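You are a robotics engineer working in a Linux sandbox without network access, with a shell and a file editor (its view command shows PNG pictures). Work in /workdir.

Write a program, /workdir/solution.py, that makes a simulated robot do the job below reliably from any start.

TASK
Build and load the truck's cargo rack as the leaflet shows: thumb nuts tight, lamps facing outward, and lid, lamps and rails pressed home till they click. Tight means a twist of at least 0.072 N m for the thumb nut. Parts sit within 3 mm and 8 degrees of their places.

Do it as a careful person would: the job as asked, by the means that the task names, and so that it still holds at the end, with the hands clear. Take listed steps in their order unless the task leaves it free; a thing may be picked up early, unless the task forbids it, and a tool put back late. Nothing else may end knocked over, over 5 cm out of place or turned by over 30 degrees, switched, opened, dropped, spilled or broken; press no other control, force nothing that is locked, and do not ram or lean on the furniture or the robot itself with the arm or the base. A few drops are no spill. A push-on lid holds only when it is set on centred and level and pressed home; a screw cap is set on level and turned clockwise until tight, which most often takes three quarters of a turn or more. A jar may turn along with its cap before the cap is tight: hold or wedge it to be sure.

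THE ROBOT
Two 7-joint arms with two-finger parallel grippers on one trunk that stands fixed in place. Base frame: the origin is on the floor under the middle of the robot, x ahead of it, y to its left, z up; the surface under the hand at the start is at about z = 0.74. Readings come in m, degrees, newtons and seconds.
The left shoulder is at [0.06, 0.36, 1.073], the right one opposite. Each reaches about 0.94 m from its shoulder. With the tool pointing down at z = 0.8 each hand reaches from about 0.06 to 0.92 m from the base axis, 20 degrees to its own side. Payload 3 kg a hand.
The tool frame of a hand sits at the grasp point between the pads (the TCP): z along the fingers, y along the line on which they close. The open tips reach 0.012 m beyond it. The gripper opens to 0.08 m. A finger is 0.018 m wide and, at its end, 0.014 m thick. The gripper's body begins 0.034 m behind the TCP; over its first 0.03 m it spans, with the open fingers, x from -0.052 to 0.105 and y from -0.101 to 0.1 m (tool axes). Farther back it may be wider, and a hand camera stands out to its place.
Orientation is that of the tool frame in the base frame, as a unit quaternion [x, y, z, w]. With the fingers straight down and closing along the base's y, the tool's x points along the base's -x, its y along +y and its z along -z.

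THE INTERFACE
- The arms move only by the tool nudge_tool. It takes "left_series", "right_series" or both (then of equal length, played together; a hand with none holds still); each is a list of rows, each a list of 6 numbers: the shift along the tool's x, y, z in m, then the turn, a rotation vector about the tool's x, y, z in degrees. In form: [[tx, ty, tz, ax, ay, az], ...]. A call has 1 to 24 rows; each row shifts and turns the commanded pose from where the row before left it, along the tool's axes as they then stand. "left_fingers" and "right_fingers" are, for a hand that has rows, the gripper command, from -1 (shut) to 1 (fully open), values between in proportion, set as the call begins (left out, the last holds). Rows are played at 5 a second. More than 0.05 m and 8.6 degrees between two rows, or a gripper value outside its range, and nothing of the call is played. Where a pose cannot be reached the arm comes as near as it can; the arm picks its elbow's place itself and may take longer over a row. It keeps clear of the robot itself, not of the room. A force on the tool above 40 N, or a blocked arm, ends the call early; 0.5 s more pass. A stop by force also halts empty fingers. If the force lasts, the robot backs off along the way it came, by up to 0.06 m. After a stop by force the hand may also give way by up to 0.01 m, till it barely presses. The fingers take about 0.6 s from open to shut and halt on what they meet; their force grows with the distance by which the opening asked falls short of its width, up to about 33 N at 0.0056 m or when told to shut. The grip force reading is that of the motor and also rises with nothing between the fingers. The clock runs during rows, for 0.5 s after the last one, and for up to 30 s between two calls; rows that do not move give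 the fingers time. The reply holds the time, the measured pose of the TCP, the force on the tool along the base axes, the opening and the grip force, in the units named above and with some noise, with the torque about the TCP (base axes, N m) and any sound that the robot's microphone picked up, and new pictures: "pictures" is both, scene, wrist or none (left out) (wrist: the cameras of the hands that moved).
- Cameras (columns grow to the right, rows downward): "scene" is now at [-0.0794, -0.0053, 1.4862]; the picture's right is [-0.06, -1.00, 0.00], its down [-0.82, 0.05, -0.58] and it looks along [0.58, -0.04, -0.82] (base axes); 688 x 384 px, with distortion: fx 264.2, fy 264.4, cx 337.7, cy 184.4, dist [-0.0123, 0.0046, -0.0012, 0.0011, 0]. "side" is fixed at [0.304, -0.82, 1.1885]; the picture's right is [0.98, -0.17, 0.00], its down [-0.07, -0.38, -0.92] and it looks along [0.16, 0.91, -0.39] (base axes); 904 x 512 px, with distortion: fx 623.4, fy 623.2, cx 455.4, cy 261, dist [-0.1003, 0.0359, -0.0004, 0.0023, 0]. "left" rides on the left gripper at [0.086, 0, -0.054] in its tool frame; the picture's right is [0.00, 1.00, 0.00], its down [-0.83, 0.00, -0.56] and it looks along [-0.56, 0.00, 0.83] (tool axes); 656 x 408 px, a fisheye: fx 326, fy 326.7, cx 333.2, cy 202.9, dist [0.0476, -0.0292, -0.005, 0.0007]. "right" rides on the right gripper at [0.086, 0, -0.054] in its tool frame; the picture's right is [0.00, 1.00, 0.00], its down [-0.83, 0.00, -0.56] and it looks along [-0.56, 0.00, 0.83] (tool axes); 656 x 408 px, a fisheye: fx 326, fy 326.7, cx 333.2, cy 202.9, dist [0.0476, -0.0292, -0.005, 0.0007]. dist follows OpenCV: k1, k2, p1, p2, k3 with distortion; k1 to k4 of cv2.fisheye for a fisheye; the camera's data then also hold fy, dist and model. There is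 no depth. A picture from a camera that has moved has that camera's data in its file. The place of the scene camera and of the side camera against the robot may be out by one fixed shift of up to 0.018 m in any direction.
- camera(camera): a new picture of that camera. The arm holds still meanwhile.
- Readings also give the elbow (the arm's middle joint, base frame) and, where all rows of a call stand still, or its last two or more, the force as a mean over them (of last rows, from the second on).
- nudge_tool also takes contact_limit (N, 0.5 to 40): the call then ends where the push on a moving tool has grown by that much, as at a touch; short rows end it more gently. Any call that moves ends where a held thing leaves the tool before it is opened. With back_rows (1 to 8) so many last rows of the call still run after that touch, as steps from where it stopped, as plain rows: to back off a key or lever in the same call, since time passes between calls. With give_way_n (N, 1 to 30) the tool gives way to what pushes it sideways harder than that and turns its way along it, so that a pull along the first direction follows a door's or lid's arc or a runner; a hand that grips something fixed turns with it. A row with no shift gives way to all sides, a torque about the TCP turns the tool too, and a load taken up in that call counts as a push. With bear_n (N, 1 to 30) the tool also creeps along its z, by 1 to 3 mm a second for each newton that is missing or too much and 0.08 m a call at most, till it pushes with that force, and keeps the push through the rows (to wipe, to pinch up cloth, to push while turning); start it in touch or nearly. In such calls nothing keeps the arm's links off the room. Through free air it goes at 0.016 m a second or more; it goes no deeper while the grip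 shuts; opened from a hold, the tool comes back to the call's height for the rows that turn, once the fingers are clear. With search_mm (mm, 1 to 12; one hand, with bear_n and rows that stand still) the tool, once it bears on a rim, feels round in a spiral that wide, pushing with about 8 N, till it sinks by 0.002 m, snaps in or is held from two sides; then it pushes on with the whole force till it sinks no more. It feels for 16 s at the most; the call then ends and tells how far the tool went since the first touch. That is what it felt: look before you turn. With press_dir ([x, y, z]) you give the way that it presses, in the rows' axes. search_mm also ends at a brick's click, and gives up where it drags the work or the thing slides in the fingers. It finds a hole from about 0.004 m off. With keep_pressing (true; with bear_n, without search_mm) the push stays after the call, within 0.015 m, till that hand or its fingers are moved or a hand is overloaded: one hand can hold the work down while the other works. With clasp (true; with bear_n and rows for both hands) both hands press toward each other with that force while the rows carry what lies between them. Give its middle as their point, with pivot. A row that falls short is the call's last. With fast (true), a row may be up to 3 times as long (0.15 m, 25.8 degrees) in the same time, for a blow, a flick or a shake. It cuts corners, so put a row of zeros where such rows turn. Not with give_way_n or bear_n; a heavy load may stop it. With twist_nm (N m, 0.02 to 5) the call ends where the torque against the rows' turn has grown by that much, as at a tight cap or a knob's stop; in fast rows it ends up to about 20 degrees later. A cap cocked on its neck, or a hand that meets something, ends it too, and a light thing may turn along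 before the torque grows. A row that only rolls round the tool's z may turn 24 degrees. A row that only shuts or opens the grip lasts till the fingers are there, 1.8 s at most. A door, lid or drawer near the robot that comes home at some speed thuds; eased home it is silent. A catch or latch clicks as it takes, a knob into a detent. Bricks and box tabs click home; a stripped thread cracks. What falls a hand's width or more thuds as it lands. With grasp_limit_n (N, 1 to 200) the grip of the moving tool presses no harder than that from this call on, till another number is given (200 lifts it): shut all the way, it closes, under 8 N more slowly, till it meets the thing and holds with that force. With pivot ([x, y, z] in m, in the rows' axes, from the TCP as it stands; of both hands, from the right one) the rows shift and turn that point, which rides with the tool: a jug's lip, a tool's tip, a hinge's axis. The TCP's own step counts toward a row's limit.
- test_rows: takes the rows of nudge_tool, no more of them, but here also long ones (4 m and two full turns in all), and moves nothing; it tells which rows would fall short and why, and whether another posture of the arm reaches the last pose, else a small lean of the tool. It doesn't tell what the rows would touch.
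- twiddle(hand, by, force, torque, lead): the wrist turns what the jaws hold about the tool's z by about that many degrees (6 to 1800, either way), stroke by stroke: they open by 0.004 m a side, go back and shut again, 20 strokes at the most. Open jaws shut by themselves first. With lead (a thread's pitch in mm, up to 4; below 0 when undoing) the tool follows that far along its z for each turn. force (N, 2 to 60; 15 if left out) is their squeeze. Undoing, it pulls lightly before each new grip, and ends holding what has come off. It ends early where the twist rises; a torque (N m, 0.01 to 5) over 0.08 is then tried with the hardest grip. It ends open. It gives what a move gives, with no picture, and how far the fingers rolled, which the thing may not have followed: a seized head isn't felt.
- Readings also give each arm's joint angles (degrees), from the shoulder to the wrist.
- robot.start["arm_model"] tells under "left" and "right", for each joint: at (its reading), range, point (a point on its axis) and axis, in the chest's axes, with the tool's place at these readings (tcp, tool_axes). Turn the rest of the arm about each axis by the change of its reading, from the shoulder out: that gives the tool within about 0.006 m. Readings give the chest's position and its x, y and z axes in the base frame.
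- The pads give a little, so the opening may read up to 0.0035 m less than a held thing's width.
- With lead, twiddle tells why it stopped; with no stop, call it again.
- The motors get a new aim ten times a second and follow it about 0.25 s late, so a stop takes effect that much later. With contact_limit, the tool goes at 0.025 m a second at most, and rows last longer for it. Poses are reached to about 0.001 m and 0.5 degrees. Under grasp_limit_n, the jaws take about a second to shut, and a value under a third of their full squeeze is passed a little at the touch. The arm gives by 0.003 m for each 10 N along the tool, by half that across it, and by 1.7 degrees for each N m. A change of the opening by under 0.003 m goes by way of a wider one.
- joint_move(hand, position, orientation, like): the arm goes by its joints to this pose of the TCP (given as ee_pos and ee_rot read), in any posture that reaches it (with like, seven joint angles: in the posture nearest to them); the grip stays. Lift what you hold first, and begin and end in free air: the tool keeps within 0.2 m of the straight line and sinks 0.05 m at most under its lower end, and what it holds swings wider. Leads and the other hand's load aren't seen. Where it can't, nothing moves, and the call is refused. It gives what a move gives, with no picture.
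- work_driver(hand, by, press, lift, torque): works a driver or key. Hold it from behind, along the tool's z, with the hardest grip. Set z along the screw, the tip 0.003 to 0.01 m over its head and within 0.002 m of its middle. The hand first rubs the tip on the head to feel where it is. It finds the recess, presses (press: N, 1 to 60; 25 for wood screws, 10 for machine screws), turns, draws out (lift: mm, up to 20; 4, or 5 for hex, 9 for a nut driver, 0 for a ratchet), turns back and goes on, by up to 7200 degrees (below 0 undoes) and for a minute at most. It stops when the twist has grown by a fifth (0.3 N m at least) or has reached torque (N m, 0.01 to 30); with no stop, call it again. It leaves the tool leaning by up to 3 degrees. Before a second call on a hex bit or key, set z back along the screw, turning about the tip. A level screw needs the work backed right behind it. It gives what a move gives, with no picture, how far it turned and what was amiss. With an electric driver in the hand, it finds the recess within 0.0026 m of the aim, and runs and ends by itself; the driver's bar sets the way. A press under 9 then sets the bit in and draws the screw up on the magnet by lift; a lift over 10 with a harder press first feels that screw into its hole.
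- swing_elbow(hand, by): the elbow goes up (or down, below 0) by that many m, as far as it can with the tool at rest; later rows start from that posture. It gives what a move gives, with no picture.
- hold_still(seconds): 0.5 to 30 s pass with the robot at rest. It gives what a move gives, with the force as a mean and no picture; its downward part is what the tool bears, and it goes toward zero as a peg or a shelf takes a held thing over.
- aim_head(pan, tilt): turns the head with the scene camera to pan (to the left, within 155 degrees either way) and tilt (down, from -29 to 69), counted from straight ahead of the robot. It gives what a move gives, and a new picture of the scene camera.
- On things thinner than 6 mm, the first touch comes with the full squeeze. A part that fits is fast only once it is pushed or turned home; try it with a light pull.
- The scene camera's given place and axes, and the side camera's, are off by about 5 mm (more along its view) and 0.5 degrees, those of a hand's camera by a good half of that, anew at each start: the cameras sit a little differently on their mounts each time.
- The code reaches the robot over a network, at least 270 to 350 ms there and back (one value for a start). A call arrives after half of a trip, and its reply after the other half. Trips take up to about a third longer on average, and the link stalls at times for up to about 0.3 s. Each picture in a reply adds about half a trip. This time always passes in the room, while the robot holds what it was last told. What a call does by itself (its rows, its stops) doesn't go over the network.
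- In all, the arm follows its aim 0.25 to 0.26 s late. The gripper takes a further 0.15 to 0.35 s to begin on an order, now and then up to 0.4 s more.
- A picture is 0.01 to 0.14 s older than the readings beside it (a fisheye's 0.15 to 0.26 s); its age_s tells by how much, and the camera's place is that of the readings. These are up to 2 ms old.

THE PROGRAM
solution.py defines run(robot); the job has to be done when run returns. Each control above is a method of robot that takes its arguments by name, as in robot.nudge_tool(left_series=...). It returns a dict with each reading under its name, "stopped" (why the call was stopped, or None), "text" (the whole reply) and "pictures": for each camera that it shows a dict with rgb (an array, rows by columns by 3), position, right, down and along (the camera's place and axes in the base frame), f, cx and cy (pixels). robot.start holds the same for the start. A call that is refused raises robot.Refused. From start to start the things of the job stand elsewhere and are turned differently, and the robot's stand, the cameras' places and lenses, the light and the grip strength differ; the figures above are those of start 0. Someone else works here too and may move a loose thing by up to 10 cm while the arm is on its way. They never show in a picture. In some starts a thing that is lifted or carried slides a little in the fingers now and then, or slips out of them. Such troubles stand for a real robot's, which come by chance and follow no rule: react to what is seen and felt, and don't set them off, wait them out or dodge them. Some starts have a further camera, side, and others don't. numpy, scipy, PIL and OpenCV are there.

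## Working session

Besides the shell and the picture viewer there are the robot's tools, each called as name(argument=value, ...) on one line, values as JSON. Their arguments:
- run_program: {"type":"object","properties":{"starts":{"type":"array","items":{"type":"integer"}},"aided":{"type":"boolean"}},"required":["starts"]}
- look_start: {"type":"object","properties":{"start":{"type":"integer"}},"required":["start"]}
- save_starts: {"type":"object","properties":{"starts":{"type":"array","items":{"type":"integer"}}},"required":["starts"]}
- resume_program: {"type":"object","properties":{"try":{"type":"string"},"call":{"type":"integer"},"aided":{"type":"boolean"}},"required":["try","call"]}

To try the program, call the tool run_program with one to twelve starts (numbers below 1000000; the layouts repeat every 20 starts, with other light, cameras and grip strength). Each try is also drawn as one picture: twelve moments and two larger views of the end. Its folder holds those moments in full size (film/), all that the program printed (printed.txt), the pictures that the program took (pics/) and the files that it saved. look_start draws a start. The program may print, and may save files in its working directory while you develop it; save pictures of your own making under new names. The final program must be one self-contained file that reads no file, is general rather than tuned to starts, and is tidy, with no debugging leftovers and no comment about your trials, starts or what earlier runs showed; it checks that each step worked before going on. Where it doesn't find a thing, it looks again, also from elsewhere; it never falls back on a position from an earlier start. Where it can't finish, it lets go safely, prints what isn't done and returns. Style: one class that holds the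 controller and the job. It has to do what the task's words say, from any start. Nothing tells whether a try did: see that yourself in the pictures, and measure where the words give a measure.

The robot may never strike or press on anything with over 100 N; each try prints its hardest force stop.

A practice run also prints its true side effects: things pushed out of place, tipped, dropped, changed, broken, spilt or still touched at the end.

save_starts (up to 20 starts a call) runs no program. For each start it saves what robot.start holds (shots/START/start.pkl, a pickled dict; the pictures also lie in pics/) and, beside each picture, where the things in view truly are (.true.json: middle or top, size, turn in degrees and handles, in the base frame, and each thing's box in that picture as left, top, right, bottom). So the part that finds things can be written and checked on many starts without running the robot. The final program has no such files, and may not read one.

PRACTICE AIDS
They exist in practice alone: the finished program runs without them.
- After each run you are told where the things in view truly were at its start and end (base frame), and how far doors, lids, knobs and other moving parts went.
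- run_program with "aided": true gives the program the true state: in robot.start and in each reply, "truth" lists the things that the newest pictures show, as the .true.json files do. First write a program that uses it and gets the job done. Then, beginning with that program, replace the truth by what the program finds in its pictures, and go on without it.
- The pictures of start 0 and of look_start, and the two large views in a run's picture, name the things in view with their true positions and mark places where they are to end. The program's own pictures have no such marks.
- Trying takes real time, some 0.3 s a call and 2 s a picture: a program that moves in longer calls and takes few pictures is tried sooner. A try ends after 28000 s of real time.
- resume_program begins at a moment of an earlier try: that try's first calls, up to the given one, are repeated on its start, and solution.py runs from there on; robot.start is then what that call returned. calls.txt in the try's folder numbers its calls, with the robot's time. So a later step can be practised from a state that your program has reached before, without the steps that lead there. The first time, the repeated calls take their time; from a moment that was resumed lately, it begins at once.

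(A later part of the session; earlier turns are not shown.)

```bash
cd /workdir; ls -la dev | head -80; wc -l dev/p*.py; cat dev/mk.sh mk.sh 2>/dev/null
```

```text
total 836
drwxr-xr-x  3 agent agent   4096 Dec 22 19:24 .
drwxr-xr-x 10 agent agent   4096 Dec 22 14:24 ..
-rw-r--r--  1 agent agent    831 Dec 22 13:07 a1.py
-rw-r--r--  1 agent agent    392 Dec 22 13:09 a2.py
-rw-r--r--  1 agent agent    579 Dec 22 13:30 a3.py
-rw-r--r--  1 agent agent    525 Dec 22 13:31 a4.py
-rw-r--r--  1 agent agent   2432 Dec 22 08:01 ba.py
-rw-r--r--  1 agent agent   1062 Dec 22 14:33 bank.py
-rw-r--r--  1 agent agent   2953 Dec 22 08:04 base.py
-rw-r--r--  1 agent agent   1354 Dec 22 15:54 c1.py
-rw-r--r--  1 agent agent   1641 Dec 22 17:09 c2.py
-rw-r--r--  1 agent agent   2831 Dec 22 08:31 cal1.pkl
-rw-r--r--  1 agent agent   1337 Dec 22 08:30 cal1.py
-rw-r--r--  1 agent agent    591 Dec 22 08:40 cal2.py
-rw-r--r--  1 agent agent   1957 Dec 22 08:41 cal3.py
-rw-r--r--  1 agent agent   1740 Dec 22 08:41 cal4.py
-rw-r--r--  1 agent agent   6037 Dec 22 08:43 calib.pkl
-rw-r--r--  1 agent agent   2166 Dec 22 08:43 col.py
-rw-r--r--  1 agent agent   1653 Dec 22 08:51 d1.txt
-rw-r--r--  1 agent agent   1678 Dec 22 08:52 d2.txt
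-rw-r--r--  1 agent agent 416431 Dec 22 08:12 deckfit.pkl
-rw-r--r--  1 agent agent   2482 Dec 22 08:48 det.py
-rw-r--r--  1 agent agent   3640 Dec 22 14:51 det0.pkl
-rw-r--r--  1 agent agent   3640 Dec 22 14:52 det1.pkl
-rw-r--r--  1 agent agent   3640 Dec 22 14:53 det105.pkl
-rw-r--r--  1 agent agent   3640 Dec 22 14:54 det106.pkl
-rw-r--r--  1 agent agent   3640 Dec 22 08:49 det108.pkl
-rw-r--r--  1 agent agent   3640 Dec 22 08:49 det112.pkl
-rw-r--r--  1 agent agent   3640 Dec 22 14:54 det113.pkl
-rw-r--r--  1 agent agent   3640 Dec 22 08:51 det115.pkl
-rw-r--r--  1 agent agent   3640 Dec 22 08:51 det117.pkl
-rw-r--r--  1 agent agent   3640 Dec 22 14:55 det119.pkl
-rw-r--r--  1 agent agent   3640 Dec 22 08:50 det2.pkl
-rw-r--r--  1 agent agent   3640 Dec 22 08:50 det3.pkl
-rw-r--r--  1 agent agent   2340 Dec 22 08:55 dv.py
-rw-r--r--  1 agent agent    946 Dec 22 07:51 e1.py
-rw-r--r--  1 agent agent   2420 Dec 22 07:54 e2.py
-rw-r--r--  1 agent agent   2273 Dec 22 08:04 e3.py
-rw-r--r--  1 agent agent   2080 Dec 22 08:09 e4.py
-rw-r--r--  1 agent agent   1266 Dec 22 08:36 e5.py
-rw-r--r--  1 agent agent    527 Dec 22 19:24 e9.py
-rw-r--r--  1 agent agent    261 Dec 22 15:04 ed.py
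-rw-r--r--  1 agent agent    744 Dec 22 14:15 ev.py
-rw-r--r--  1 agent agent   2339 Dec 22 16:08 fake.py
-rw-r--r--  1 agent agent   2484 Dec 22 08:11 fdeck.py
-rw-r--r--  1 agent agent   5446 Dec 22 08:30 fparts.py
-rw-r--r--  1 agent agent   2786 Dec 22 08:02 geo.py
-rw-r--r--  1 agent agent   1012 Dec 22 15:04 lg.py
-rwxr-xr-x  1 agent agent    368 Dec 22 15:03 mk.sh
drwxr-xr-x  6 agent agent   4096 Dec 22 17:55 old
-rw-r--r--  1 agent agent  10336 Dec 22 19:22 p1.py
-rw-r--r--  1 agent agent   9634 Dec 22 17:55 p2.py
-rw-r--r--  1 agent agent   9828 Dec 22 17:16 p3.py
-rw-r--r--  1 agent agent  10331 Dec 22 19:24 p4.py
-rw-r--r--  1 agent agent  36226 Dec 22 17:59 p5.py
-rw-r--r--  1 agent agent    449 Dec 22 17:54 q1.py
-rw-r--r--  1 agent agent    255 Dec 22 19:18 q10.py
-rw-r--r--  1 agent agent   1315 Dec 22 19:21 q11.py
-rw-r--r--  1 agent agent   1293 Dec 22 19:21 q11b.py
-rw-r--r--  1 agent agent   1050 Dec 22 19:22 q12.py
-rw-r--r--  1 agent agent    329 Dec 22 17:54 q2.py
-rw-r--r--  1 agent agent   1008 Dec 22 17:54 q3.py
-rw-r--r--  1 agent agent   1240 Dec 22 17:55 q4.py
-rw-r--r--  1 agent agent    230 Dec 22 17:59 q5.py
-rw-r--r--  1 agent agent    645 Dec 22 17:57 q6.py
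-rw-r--r--  1 agent agent   1323 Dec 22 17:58 q7.py
-rw-r--r--  1 agent agent   1261 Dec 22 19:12 q8.py
-rw-r--r--  1 agent agent    586 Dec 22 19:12 q9.py
-rw-r--r--  1 agent agent    143 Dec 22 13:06 rd.py
-rw-r--r--  1 agent agent   5088 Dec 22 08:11 shape.py
-rw-r--r--  1 agent agent   2560 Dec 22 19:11 sm.py
-rw-r--r--  1 agent agent    594 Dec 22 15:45 sw.py
-rw-r--r--  1 agent agent    821 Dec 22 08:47 t1.py
-rw-r--r--  1 agent agent   1402 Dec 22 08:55 t2.py
-rw-r--r--  1 agent agent    878 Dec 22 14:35 t3.py
-rw-r--r--  1 agent agent   1205 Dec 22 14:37 t4.py
-rw-r--r--  1 agent agent   1791 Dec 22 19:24 tset.py
-rw-r--r--  1 agent agent    994 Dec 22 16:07 u1.py
-rw-r--r--  1 agent agent   5648 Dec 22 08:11 v0.py
  213 dev/p1.py
  190 dev/p2.py
  192 dev/p3.py
  207 dev/p4.py
  701 dev/p5.py
 1503 total
#!/bin/bash
# mk.sh [devfile]: build solution.py; with a dev file, add the logging wrapper; without, strip the notes
cd /workdir/dev
if [ -n "$1" ]; then cat p1.py p2.py p3.py p4.py p5.py wrap.py which.py $1 > ../solution.py; else cat p1.py p2.py p3.py p4.py p5.py | grep -v '^ *note(' > ../solution.py; fi
python3 -m py_compile ../solution.py && wc -l ../solution.py
```

```bash
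cd /workdir/dev; cat p1.py p2.py
```

```text
"""Builds and loads the model truck's cargo rack.

Every thing has a small solid model. The models are matched against the pictures of the hand
cameras to find the things, to measure how a part sits in the fingers, and to check the result.
Poses are 4 x 4 matrices in metres; the models are written in millimetres.
"""
from itertools import product
from types import SimpleNamespace as Bag

import cv2
import numpy as np
from numpy.linalg import inv, norm
from scipy import ndimage
from scipy.spatial.transform import Rotation

MM = 0.001
DEG = np.pi / 180


# ---------------------------------------------------------------- poses

def frame(at=(0, 0, 0), yaw=0.0, pitch=0.0, roll=0.0):
    pose = np.eye(4)
    pose[:3, :3] = Rotation.from_euler('ZYX', [yaw, pitch, roll], degrees=True).as_matrix()
    pose[:3, 3] = at
    return pose


def apply(pose, points):
    return np.asarray(points) @ pose[:3, :3].T + pose[:3, 3]


def twist(six):
    pose = frame(six[:3])
    pose[:3, :3] = Rotation.from_rotvec(six[3:]).as_matrix()
    return pose


def untwist(pose):
    return np.r_[pose[:3, 3], Rotation.from_matrix(pose[:3, :3]).as_rotvec()]


def unit(v):
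    return v / (norm(v, axis=-1, keepdims=True) + 1e-12)


def heading(pose):
    return np.arctan2(pose[1, 0], pose[0, 0]) / DEG


def tilt(pose):
    return np.arctan2(norm(pose[2, :2]), pose[2, 2]) / DEG


def raised(pose, by):
    return frame((0, 0, by)) @ pose


def spread(shift, turn):
    """How far a pose may be off along and about its own axes, from mm and degrees."""
    return np.r_[np.ones(3) * shift * MM, np.ones(3) * turn * DEG] + 1e-7


# ---------------------------------------------------------------- solid models

# Colours as multiples of the table's colour, for a face that looks up.
PAINTS = dict(
    wood=(1, 1, 1), grey=(0.55, 0.67, 0.93), black=(0.35, 0.39, 0.48), steel=(1.0, 1.15, 1.4),
    white=(1.45, 1.66, 2.08), tan=(1.27, 1.32, 1.36), orange=(1.45, 0.92, 0.52), brass=(0.97, 0.85, 0.4),
    yellow=(1.15, 1.1, 0.35), lens=(1.4, 1.36, 0.88), red=(1.0, 0.36, 0.41), green=(0.39, 0.76, 0.56),
    blue=(0.35, 0.57, 1.22), teal=(0.3, 0.72, 0.9), gloom=(0.13, 0.42, 0.56), finger=(1.25, 1.5, 1.9),
    rubber=(0.42, 0.48, 0.58), gleam=(1.9, 1.85, 0.95), beech=(1.18, 1.1, 0.95))
COLOURS = np.array(list(PAINTS.values()), np.float32)
BLACK, BRASS = (list(PAINTS).index(paint) for paint in ('black', 'brass'))


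def rect(w, d, z, r=0.0):
    corners = np.array([[1, 1], [-1, 1], [-1, -1], [1, -1]]) * [w / 2 - r, d / 2 - r]
    arc = np.linspace(0, 90, 4) * DEG if r else np.zeros(1)
    return np.array([[x + r * np.cos(a + k * np.pi / 2), y + r * np.sin(a + k * np.pi / 2), z]
                     for k, (x, y) in enumerate(corners) for a in arc])


def disc(d, z, n=16):
    a = np.arange(n) * 2 * np.pi / n
    r = d / (1 + np.cos(np.pi / n))
    return np.c_[r * np.cos(a), r * np.sin(a), np.full(n, z)]


def loft(paint, rings, at=(0, 0, 0), lining=None, **turn):
    """A solid through a stack of rings: its triangles, and its edges with the normals beside them.
    The lining is the paint between the last two rings."""
    v = apply(frame(at, **turn), np.array(rings, float)) * MM
    w = np.roll(v, -1, 1)
    n = v.shape[1]
    sides = unit(np.cross(w[:-1] - v[:-1] + w[1:] - v[1:], v[1:] - v[:-1] + w[1:] - w[:-1]))
    ends = unit(np.cross(v[[0, -1]], w[[0, -1]]).sum(1)) * [[-1], [1]]
    faces = np.concatenate([np.tile(ends[0], (1, n, 1)), sides, np.tile(ends[1], (1, n, 1))])
    edges = np.concatenate([np.stack([v, w, faces[:-1], faces[1:]], 2).reshape(-1, 4, 3),
                            np.stack([v[:-1], v[1:], np.roll(sides, 1, 1), sides], 2).reshape(-1, 4, 3)])
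    low, high = (np.tile(v[k].mean(0), (n, 1)) for k in (0, -1))
    tris = np.concatenate([np.stack([v[:-1], w[:-1], w[1:]], 2).reshape(-1, 3, 3),
                           np.stack([v[:-1], w[1:], v[1:]], 2).reshape(-1, 3, 3),
                           np.stack([low, w[0], v[0]], 1), np.stack([high, v[-1], w[-1]], 1)])
    bands = ([paint] * (len(v) - 2) + [lining or paint]) * 2 + [paint, lining or paint]
    return Bag(edges=edges, tris=tris, paint=np.repeat([list(PAINTS).index(name) for name in bands], n))


def block(paint, w, d, z0, z1, at=(0, 0, 0), r=0.0):
    return loft(paint, [rect(w, d, z0, r), rect(w, d, z1, r)], at)


def casket(paint, w, d, z0, z1, r, bevel):
    return loft(paint, [rect(w - 2 * inset, d - 2 * inset, z, r - inset / 2)
                        for inset, z in ((bevel, z0), (0, z0 + bevel), (0, z1 - bevel), (bevel, z1))])


def lathe(paint, profile, at=(0, 0, 0), **turn):
    return loft(paint, [disc(d, z) for d, z in profile], at, **turn)


def plate(paint, profile, thick, at=(0, 0, 0), **turn):
    """A profile in x and z, as thick as given along y."""
    return loft(paint, [[(x, z, y) for x, z in profile] for y in (-thick / 2, thick / 2)], at, roll=90, **turn)


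def pocket(paint, size, height, wall, at):
    """A socket with a lead-in: round for one measure, else oblong."""
    shape = disc if len(size) == 1 else rect
    return loft(paint, [shape(*(s - 2 * inset for s in size), z) for inset, z in
                        ((0, 0), (0, height), (wall - 1, height), (wall, height - 1.5), (wall, 0))], at)


def placed(solid, pose):
    return Bag(edges=solid.edges @ pose[:3, :3].T + np.outer([1, 1, 0, 0], pose[:3, 3]),
               tris=apply(pose, solid.tris), paint=solid.paint)


def join(*solids):
    model = Bag(**{k: np.concatenate([getattr(s, k) for s in solids]) for k in ('edges', 'tris', 'paint')})
    model.normals = unit(np.cross(model.tris[:, 1] - model.tris[:, 0], model.tris[:, 2] - model.tris[:, 0]))
    model.crease = (model.edges[:, 2] * model.edges[:, 3]).sum(1) < 0.75
    model.corners = np.unique(model.tris.reshape(-1, 3), axis=0)
    model.middle = (model.corners.min(0) + model.corners.max(0)) / 2
    model.radius = norm(model.corners - model.middle, axis=1).max()
    return model


TOP = 14
STUDS = [(-50, 33), (22, 33)]
CAN_PLACES = dict(blue=(-96, 38), green=(-96, 0), red=(-96, -38))
BOX_PLACE, CHEST_PLACE, BOTTLE_PLACE, EXTINGUISHER_PLACE = (-32, -31), (70, 28), (30, -33), (72, -33)
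LAMP_PLACES = [(110, y) for y in (51, 17, -17, -51)]
RAIL_PLACES = [(-6, 70), (-6, -70)]

DECK = join(
    block('grey', 244, 156, 8, TOP, r=9), block('grey', 100, 60, 0, 8),
    *[pocket('grey', (40.9, 22.8), 10, 2.3, (*at, TOP)) for at in CAN_PLACES.values()],
    pocket('grey', (59.4, 39.2), 5.6, 2.3, (*BOX_PLACE, TOP)),
    pocket('grey', (27.2, 49.3), 5.7, 2.4, (*CHEST_PLACE, TOP)),
    pocket('grey', (31.5,), 8, 2.6, (*BOTTLE_PLACE, TOP)),
    pocket('grey', (19.6,), 11.4, 2.6, (*EXTINGUISHER_PLACE, TOP)),
    *[pocket('grey', (12.6, 12.6), 9.5, 2.7, (*at, TOP)) for at in LAMP_PLACES],
    *[pocket('grey', (12,), 9.5, 2.9, (x + end, y, TOP)) for x, y in RAIL_PLACES for end in (-75, 75)],
    *[lathe('grey', [(11.8, 0), (11.8, 8)], (*at, TOP)) for at in STUDS],
    *[lathe('steel', [(4.9, 8), (4.9, 30), (3.4, 31)], (*at, TOP)) for at in STUDS])
LADDER = join(block('orange', 104.2, 30.1, 0, 5, r=6),
              *[lathe('black', [(6.3, 4), (6.3, 5.05)], (x, 0, 0)) for x in (-36, 36)])
NUT = join(lathe('brass', [(13, 0), (13, 5.7), (21.8, 5.7), (21.8, 16)]), lathe('black', [(5.6, 15), (5.6, 16.05)]))
CANS = {paint: join(
    plate(paint, [(-17.1, 0), (17.1, 0), (17.1, 35.4), (8.4, 39.6), (-17.1, 39.6)], 16.6),
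    *[plate(paint, [(-14.5, 39.6), (7, 39.6), (3.8, 46), (-13.1, 46)], 1.8, (0, y, 0)) for y in (-5, 0, 5)],
    lathe('black', [(6.9, 0), (6.9, 3.6)], (12.7, 0, 38.3), pitch=38)) for paint in CAN_PLACES}
BOX = join(loft('teal', [rect(53.6, 33.6, 0, 3.4), rect(53.6, 33.6, 30.2, 3.4),
                         rect(49, 29, 30.2, 1.7), rect(49, 29, 2, 1.7)], lining='gloom'),
           *[block('white', 1.6, 15, 19.5, 22, (x, 0, 0)) for x in (-27.2, 27.2)])
LID = join(casket('white', 56, 36.2, 7.4, 15, 2.5, 0.7), block('white', 42, 24, 0, 7.4))
CHEST = join(casket('tan', 21.8, 43.6, 0, 21.7, 1.6, 0.8), block('black', 1.4, 16.4, 24.8, 26.2),
             *[block('black', 1.4, 1.4, 21.7, 24.8, (0, y, 0)) for y in (-7.5, 7.5)])
BOTTLE = join(lathe('yellow', [(23, 0), (25.2, 1), (25.2, 31.7), (22, 37), (15.9, 39), (15.9, 47.2),
                               (12.9, 47.2), (12.9, 39)]))
EXTINGUISHER = join(
    lathe('red', [(13.8, 0), (13.8, 15.7)]), lathe('white', [(13.8, 15.7), (13.8, 27)]),
    lathe('red', [(13.8, 27), (13.8, 33.8), (5.3, 40)]), lathe('steel', [(4.6, 40), (4.6, 44.5)]),
    block('black', 9.8, 2.8, 44.5, 46.1, (-1, 0, 0)))
LAMP = join(
    lathe('black', [(12.4, -7), (20.4, -3.7), (20.4, 5.1)], (0, 0, 23.8), pitch=90),
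    lathe('steel', [(20.6, 5.1), (20.6, 6.6)], (0, 0, 23.8), pitch=90),
    lathe('lens', [(17.5, 6.6), (17.5, 6.8)], (0, 0, 23.8), pitch=90),
    block('black', 5.7, 5.7, 0, 9), block('black', 9.5, 9.5, 9, 14))
RAIL = join(
    loft('black', [rect(157, 4.5, 27.5), rect(157.4, 6, 28.7), rect(157.4, 6, 35.3), rect(155, 3.5, 36.7)]),
    block('black', 150, 4.4, 15.3, 18.5), *[block('black', 4.2, 4.4, 18.5, 27.5, (x, 0, 0)) for x in (-25, 25)],
    *[lathe('black', [(5.5, 0), (5.5, 9.8), (6.9, 9.8), (6.9, 27.5)], (x, 0, 0)) for x in (-75, 75)])
LADDER_HOLDER = join(*[block('beech', 8, 96, 0, 10, (x, 0, 0)) for x in (-22, 22)], block('beech', 36, 12, 0, 4))
RAIL_HOLDER = join(block('beech', 168, 62, 0, 5),
                   *[pocket('beech', (12.6,), 9.8, 2.9, (x, y, 5)) for x, y in product((-75, 75), (-22, 22))])
LAMP_HOLDER = join(block('beech', 87, 81, 0, 5),
                   *[pocket('beech', (12.8, 12.8), 9.5, 2.7, (x, y, 5)) for x, y in product((-28, 28), (-25, 25))])

MOUNT = frame((0.086, 0, -0.054)) @ frame(pitch=-34.21) @ frame(yaw=90)


def hand_models(width):
    """The pads, and the rest of what a hand's own camera sees of it, in the tool frame."""
    y = width / MM / 2
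    pads, rest = [], [block('finger', 46, 200, -90, -34)]
    for turn in (90, -90):
        for solids, paint, span in ((pads, 'rubber', (0, 9.6)), (rest, 'finger', (9.6, 14))):
            solids.append(loft(paint, [rect(17.6, 17, y + k, 2) - [1.8, 0, 0] for k in span], pitch=90, yaw=turn))
        rest.append(plate('finger', [(y + 14, -34), (y + 27, -34), (y + 26, -24), (y + 14, -7), (y + 7.6, -7)],
                          18, yaw=turn))
    return join(*pads), join(*rest)


# ---------------------------------------------------------------- pictures

def features(colour):
    """Two measures of hue that shadows leave alone, and the brightness."""
    log = np.log(np.maximum(colour, 0.03))
    return np.stack([log[..., 0] - log[..., 1], log[..., 2] - log[..., 1], log.mean(-1)], -1)


def unlike(seen, expected):
    """From 0 for the same features to 1 for quite different ones."""
    off = (seen - expected) ** 2
    slack = 0.06 + 0.22 * norm(expected[..., :2], axis=-1)
    far = (off[..., 0] + off[..., 1]) / slack ** 2 + off[..., 2] / 0.25 ** 2
    return far / (far + 3)


def table_colour(rgb, hand):
    """The colour that the table has, or would have, at each pixel."""
    small = rgb[::4, ::4]
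    hue = features(small)
    wooden = (abs(hue[..., 0] - 0.19) < 0.16) & (abs(hue[..., 1] + 0.3) < 0.2) & (hue[..., 2] > 3.7)
    if wooden.mean() > 0.03:
        hand.wood = np.median(small[wooden], 0)
    hue = features(small / hand.wood)
    wooden = ((norm(hue[..., :2], axis=-1) < 0.08) & (abs(hue[..., 2]) < 0.7)).astype(np.float32)
    light, weight = (cv2.GaussianBlur(a, (0, 0), 9) for a in (wooden * hue[..., 2], wooden))
    return np.exp(cv2.resize(light / (weight + 0.02), rgb.shape[1::-1]))[..., None] * hand.wood


def view_of(reply, hand):
    """A hand camera's picture in multiples of the table's colour, with the tool's pose."""
    picture = reply['pictures'][hand.name]
    tool = frame(reply[hand.name + '_ee_pos'])
    axes = np.array([picture[k] for k in ('right', 'down', 'along')]).T
    tool[:3, :3] = Rotation.from_matrix(axes).as_matrix() @ MOUNT[:3, :3].T
    rgb = cv2.GaussianBlur(picture['rgb'].astype(np.float32) + 4, (0, 0), 0.7)
    return Bag(hand=hand, tool=tool, image=rgb / table_colour(rgb, hand), dist=picture['dist'],
               focal=np.array([picture['f'], picture['fy']]), centre=np.array([picture['cx'], picture['cy']]),
               shadow=1 - 0.45 * np.exp(-((tool[2, 3] - 0.78) / 0.13) ** 2),
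               fingers=[Bag(kind=None, model=model, pose=np.eye(4), hand=hand)
                        for model in hand_models(reply[hand.name + '_gripper_width'])])


def eye_pose(view):
    return view.tool @ view.hand.camera.pose


def seen_pose(view, thing):
    """A thing's pose in the camera's frame. The pose of a held thing counts from the tool."""
    return inv(view.hand.camera.pose if thing.hand is view.hand else eye_pose(view)) @ thing.pose


def pixels(view, points):
    r = np.hypot(points[..., 0], points[..., 1]) + 1e-12
    t = np.arctan2(r, points[..., 2])
    bend = np.polyval([*view.dist[::-1], 1], t * t)
    return points[..., :2] * (t * bend / r)[..., None] * view.focal + view.centre


def in_picture(view, uv, rim=4):
    rows, columns = view.image.shape[:2]
    return ((uv > rim) & (uv < [columns - rim, rows - rim])).all(-1) & (norm(uv - view.centre, axis=-1) < 330)


def sample(image, uv):
    uv = uv.astype(np.float32)
    return cv2.remap(image, uv[..., 0], uv[..., 1], cv2.INTER_LINEAR, borderMode=cv2.BORDER_REPLICATE)


def cast(model, eye, rays):
    """The first face that each unit ray from the eye meets, and how far off (infinite for none)."""
    face, depth = np.zeros(len(rays), int), np.full(len(rays), np.inf)
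    front = np.flatnonzero(((eye - model.tris[:, 0]) * model.normals).sum(1) > 1e-6)
    tris = model.tris[front] - eye
    corners = unit(tris)
    middle = unit(corners.sum(1))
    cone = (corners * middle[:, None]).sum(2).min(1) - 1e-6
    t, r = np.nonzero(middle.astype(np.float32) @ rays.T.astype(np.float32) > cone[:, None].astype(np.float32))
    weights = np.einsum('nij,ni->nj', inv(tris)[t], rays[r])
    inside = weights.min(1) > -1e-9
    t, r, far = t[inside], r[inside], 1 / weights[inside].sum(1)
    order = np.argsort(-far)
    face[r[order]], depth[r[order]] = front[t[order]], far[order]
    return face, depth


def trace(view, things, rays, behind=None):
    """The colour and the distance of what each ray of the camera should meet. Brass may gleam."""
    colour, depth = np.ones((len(rays), 3), np.float32), np.full(len(rays), np.inf)
    if behind:
        colour, depth = behind[0].copy(), behind[1].copy()
    up = eye_pose(view)[2, :3]
    for thing in things:
        pose, model = seen_pose(view, thing), thing.model
        middle = apply(pose, model.middle)
        near = np.flatnonzero((rays @ middle) ** 2 > middle @ middle - model.radius ** 2)
        if len(near):
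            face, far = cast(model, inv(pose)[:3, 3], rays[near] @ pose[:3, :3])
            first = far < depth[near]
            face, near = face[first], near[first]
            shade = 0.72 + 0.28 * np.maximum(model.normals[face] @ (up @ pose[:3, :3]), -0.3)
            if thing.kind and (thing.hand or thing.place is not None):
                shade[model.paint[face] != BLACK] *= view.shadow
            shiny = model.paint[face] == BRASS
            if shiny.any():
                light = sample(view.image, pixels(view, rays[None, near[shiny]]))[0].mean(1) / COLOURS[BRASS].mean()
                shade[shiny] = np.clip(light, shade[shiny], 2.3)
            colour[near], depth[near] = COLOURS[model.paint[face]] * shade[:, None], far[first]
    return colour, depth


def outline(model, eye, step):
    """Points along a model's contours and creases, and the directions of these lines."""
    a, b, left, right = model.edges.transpose(1, 0, 2)
    front = [((eye - a) * normal).sum(1) > 0 for normal in (left, right)]
    use = np.flatnonzero((front[0] != front[1]) | (front[0] & model.crease))
    along = unit(a - b)[use]
    run = np.cumsum(norm(a - b, axis=1)[use])
    marks = np.arange(step / 2, run[-1], max(step, run[-1] / 1500))
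    k = np.searchsorted(run, marks)
    return b[use][k] + along[k] * (run[k] - marks)[:, None], along[k]


def find_edges(image, uv, normal, change, reach):
    """How far along each normal the expected change of colour lies, and how strong it is."""
    s = np.arange(-reach - 1.5, reach + 1.51, 0.5)
    line = (sample(image, uv[:, None] + s[None, :, None] * normal[:, None]) * unit(change)[:, None]).sum(2)
    slope = line[:, 2:] - line[:, :-2]
    s, before, here, after = s[2:-2], slope[:, :-2], slope[:, 1:-1], slope[:, 2:]
    merit = np.where((here >= before) & (here > after), here, 0) * np.exp(-(s / reach) ** 2)
    k = np.arange(len(uv)), merit.argmax(1)
    fine = np.clip(0.25 * (before[k] - after[k]) / (before[k] - 2 * here[k] + after[k] - 1e-9), -0.25, 0.25)
    return s[k[1]] + fine, np.where(merit[k] > 0, here[k], 0)


def match(view, thing, scene, reach):
    """Compares a thing's edges with a picture: their shifts, and how poses would change them."""
    pose = seen_pose(view, thing)
    pixel = 1 / view.focal[0]
    points, along = outline(thing.model, inv(pose)[:3, 3], 2.5 * pixel * norm(apply(pose, thing.model.middle)))
    seen = apply(pose, points)
    across = np.cross(unit(seen), along @ pose[:3, :3].T)
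    keep = in_picture(view, pixels(view, seen)) & (norm(across, axis=1) > 0.25)
    points, seen, across = points[keep], seen[keep], unit(across[keep])
    rays = np.concatenate([unit(unit(seen) + k * pixel * across) for k in (-0.8, 0, 0.8)])
    others = [t for t in [*view.fingers, *scene] if t is not thing]
    colour, depth = trace(view, [thing, *others], rays)
    colour, depth = colour.reshape(3, -1, 3), depth.reshape(3, -1)
    change = colour[2] - colour[0]
    keep = (depth[1] > norm(seen, axis=1) - 0.8 * MM) & (norm(change, axis=1) > 0.1)
    if keep.sum() < 4:
        return None
    points, seen, across, change = points[keep], seen[keep], across[keep], change[keep]
    uv = pixels(view, seen)
    motion = np.stack([pixels(view, seen + 1e-5 * axis) - uv for axis in np.eye(3)], 1) / 1e-5
    tangent = np.einsum('ni,nij->nj', np.cross(across, unit(seen)), motion)
    normal = unit(tangent[:, ::-1] * [1, -1])
    normal *= np.sign(np.einsum('ni,nij,nj->n', across, motion, normal))[:, None]
    shift, strength = find_edges(view.image, uv, normal, change, reach)
    slope = np.einsum('nij,nj->ni', motion, normal)
    own = slope @ pose[:3, :3]
    contrast = norm(change, axis=1)
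    worth = np.minimum(contrast / 0.5, 1)
    found = np.minimum(strength / (0.04 + 0.12 * contrast), 1) ** 2 / (1 + (shift / (0.4 * reach)) ** 2)
    return Bag(shift=shift, worth=worth, weight=worth * found,
               by_thing=np.c_[own, np.cross(points, own)], by_camera=-np.c_[slope, np.cross(seen, slope)])


def fit(pairs, free, scene, reaches):
    """Moves the free things and cameras, each within its spread, till the edges of all pairs
    (view, thing) agree with the pictures. Returns the share of the edges that were found."""
    starts = [item.pose for item, _ in free]
    stiff = 1 / np.concatenate([limits for _, limits in free]) ** 2
    for reach in reaches:
        matrix = np.diag(stiff)
        pull = -stiff * np.concatenate([untwist(inv(s) @ item.pose) for s, (item, _) in zip(starts, free)])
        found, sought = 0, 1e-6
        for view, thing in pairs:
            m = match(view, thing, scene, reach)
            if m:
                slopes = np.hstack([m.by_thing * (item is thing) + m.by_camera * (item is view.hand.camera)
                                    for item, _ in free])
                matrix += slopes.T @ (slopes * m.weight[:, None])
                pull += slopes.T @ (m.weight * m.shift)
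                found, sought = found + m.weight.sum(), sought + m.worth.sum()
        for (item, _), step in zip(free, np.linalg.solve(matrix, pull).reshape(-1, 6)):
            item.pose = item.pose @ twist(step)
    return found / sought
```

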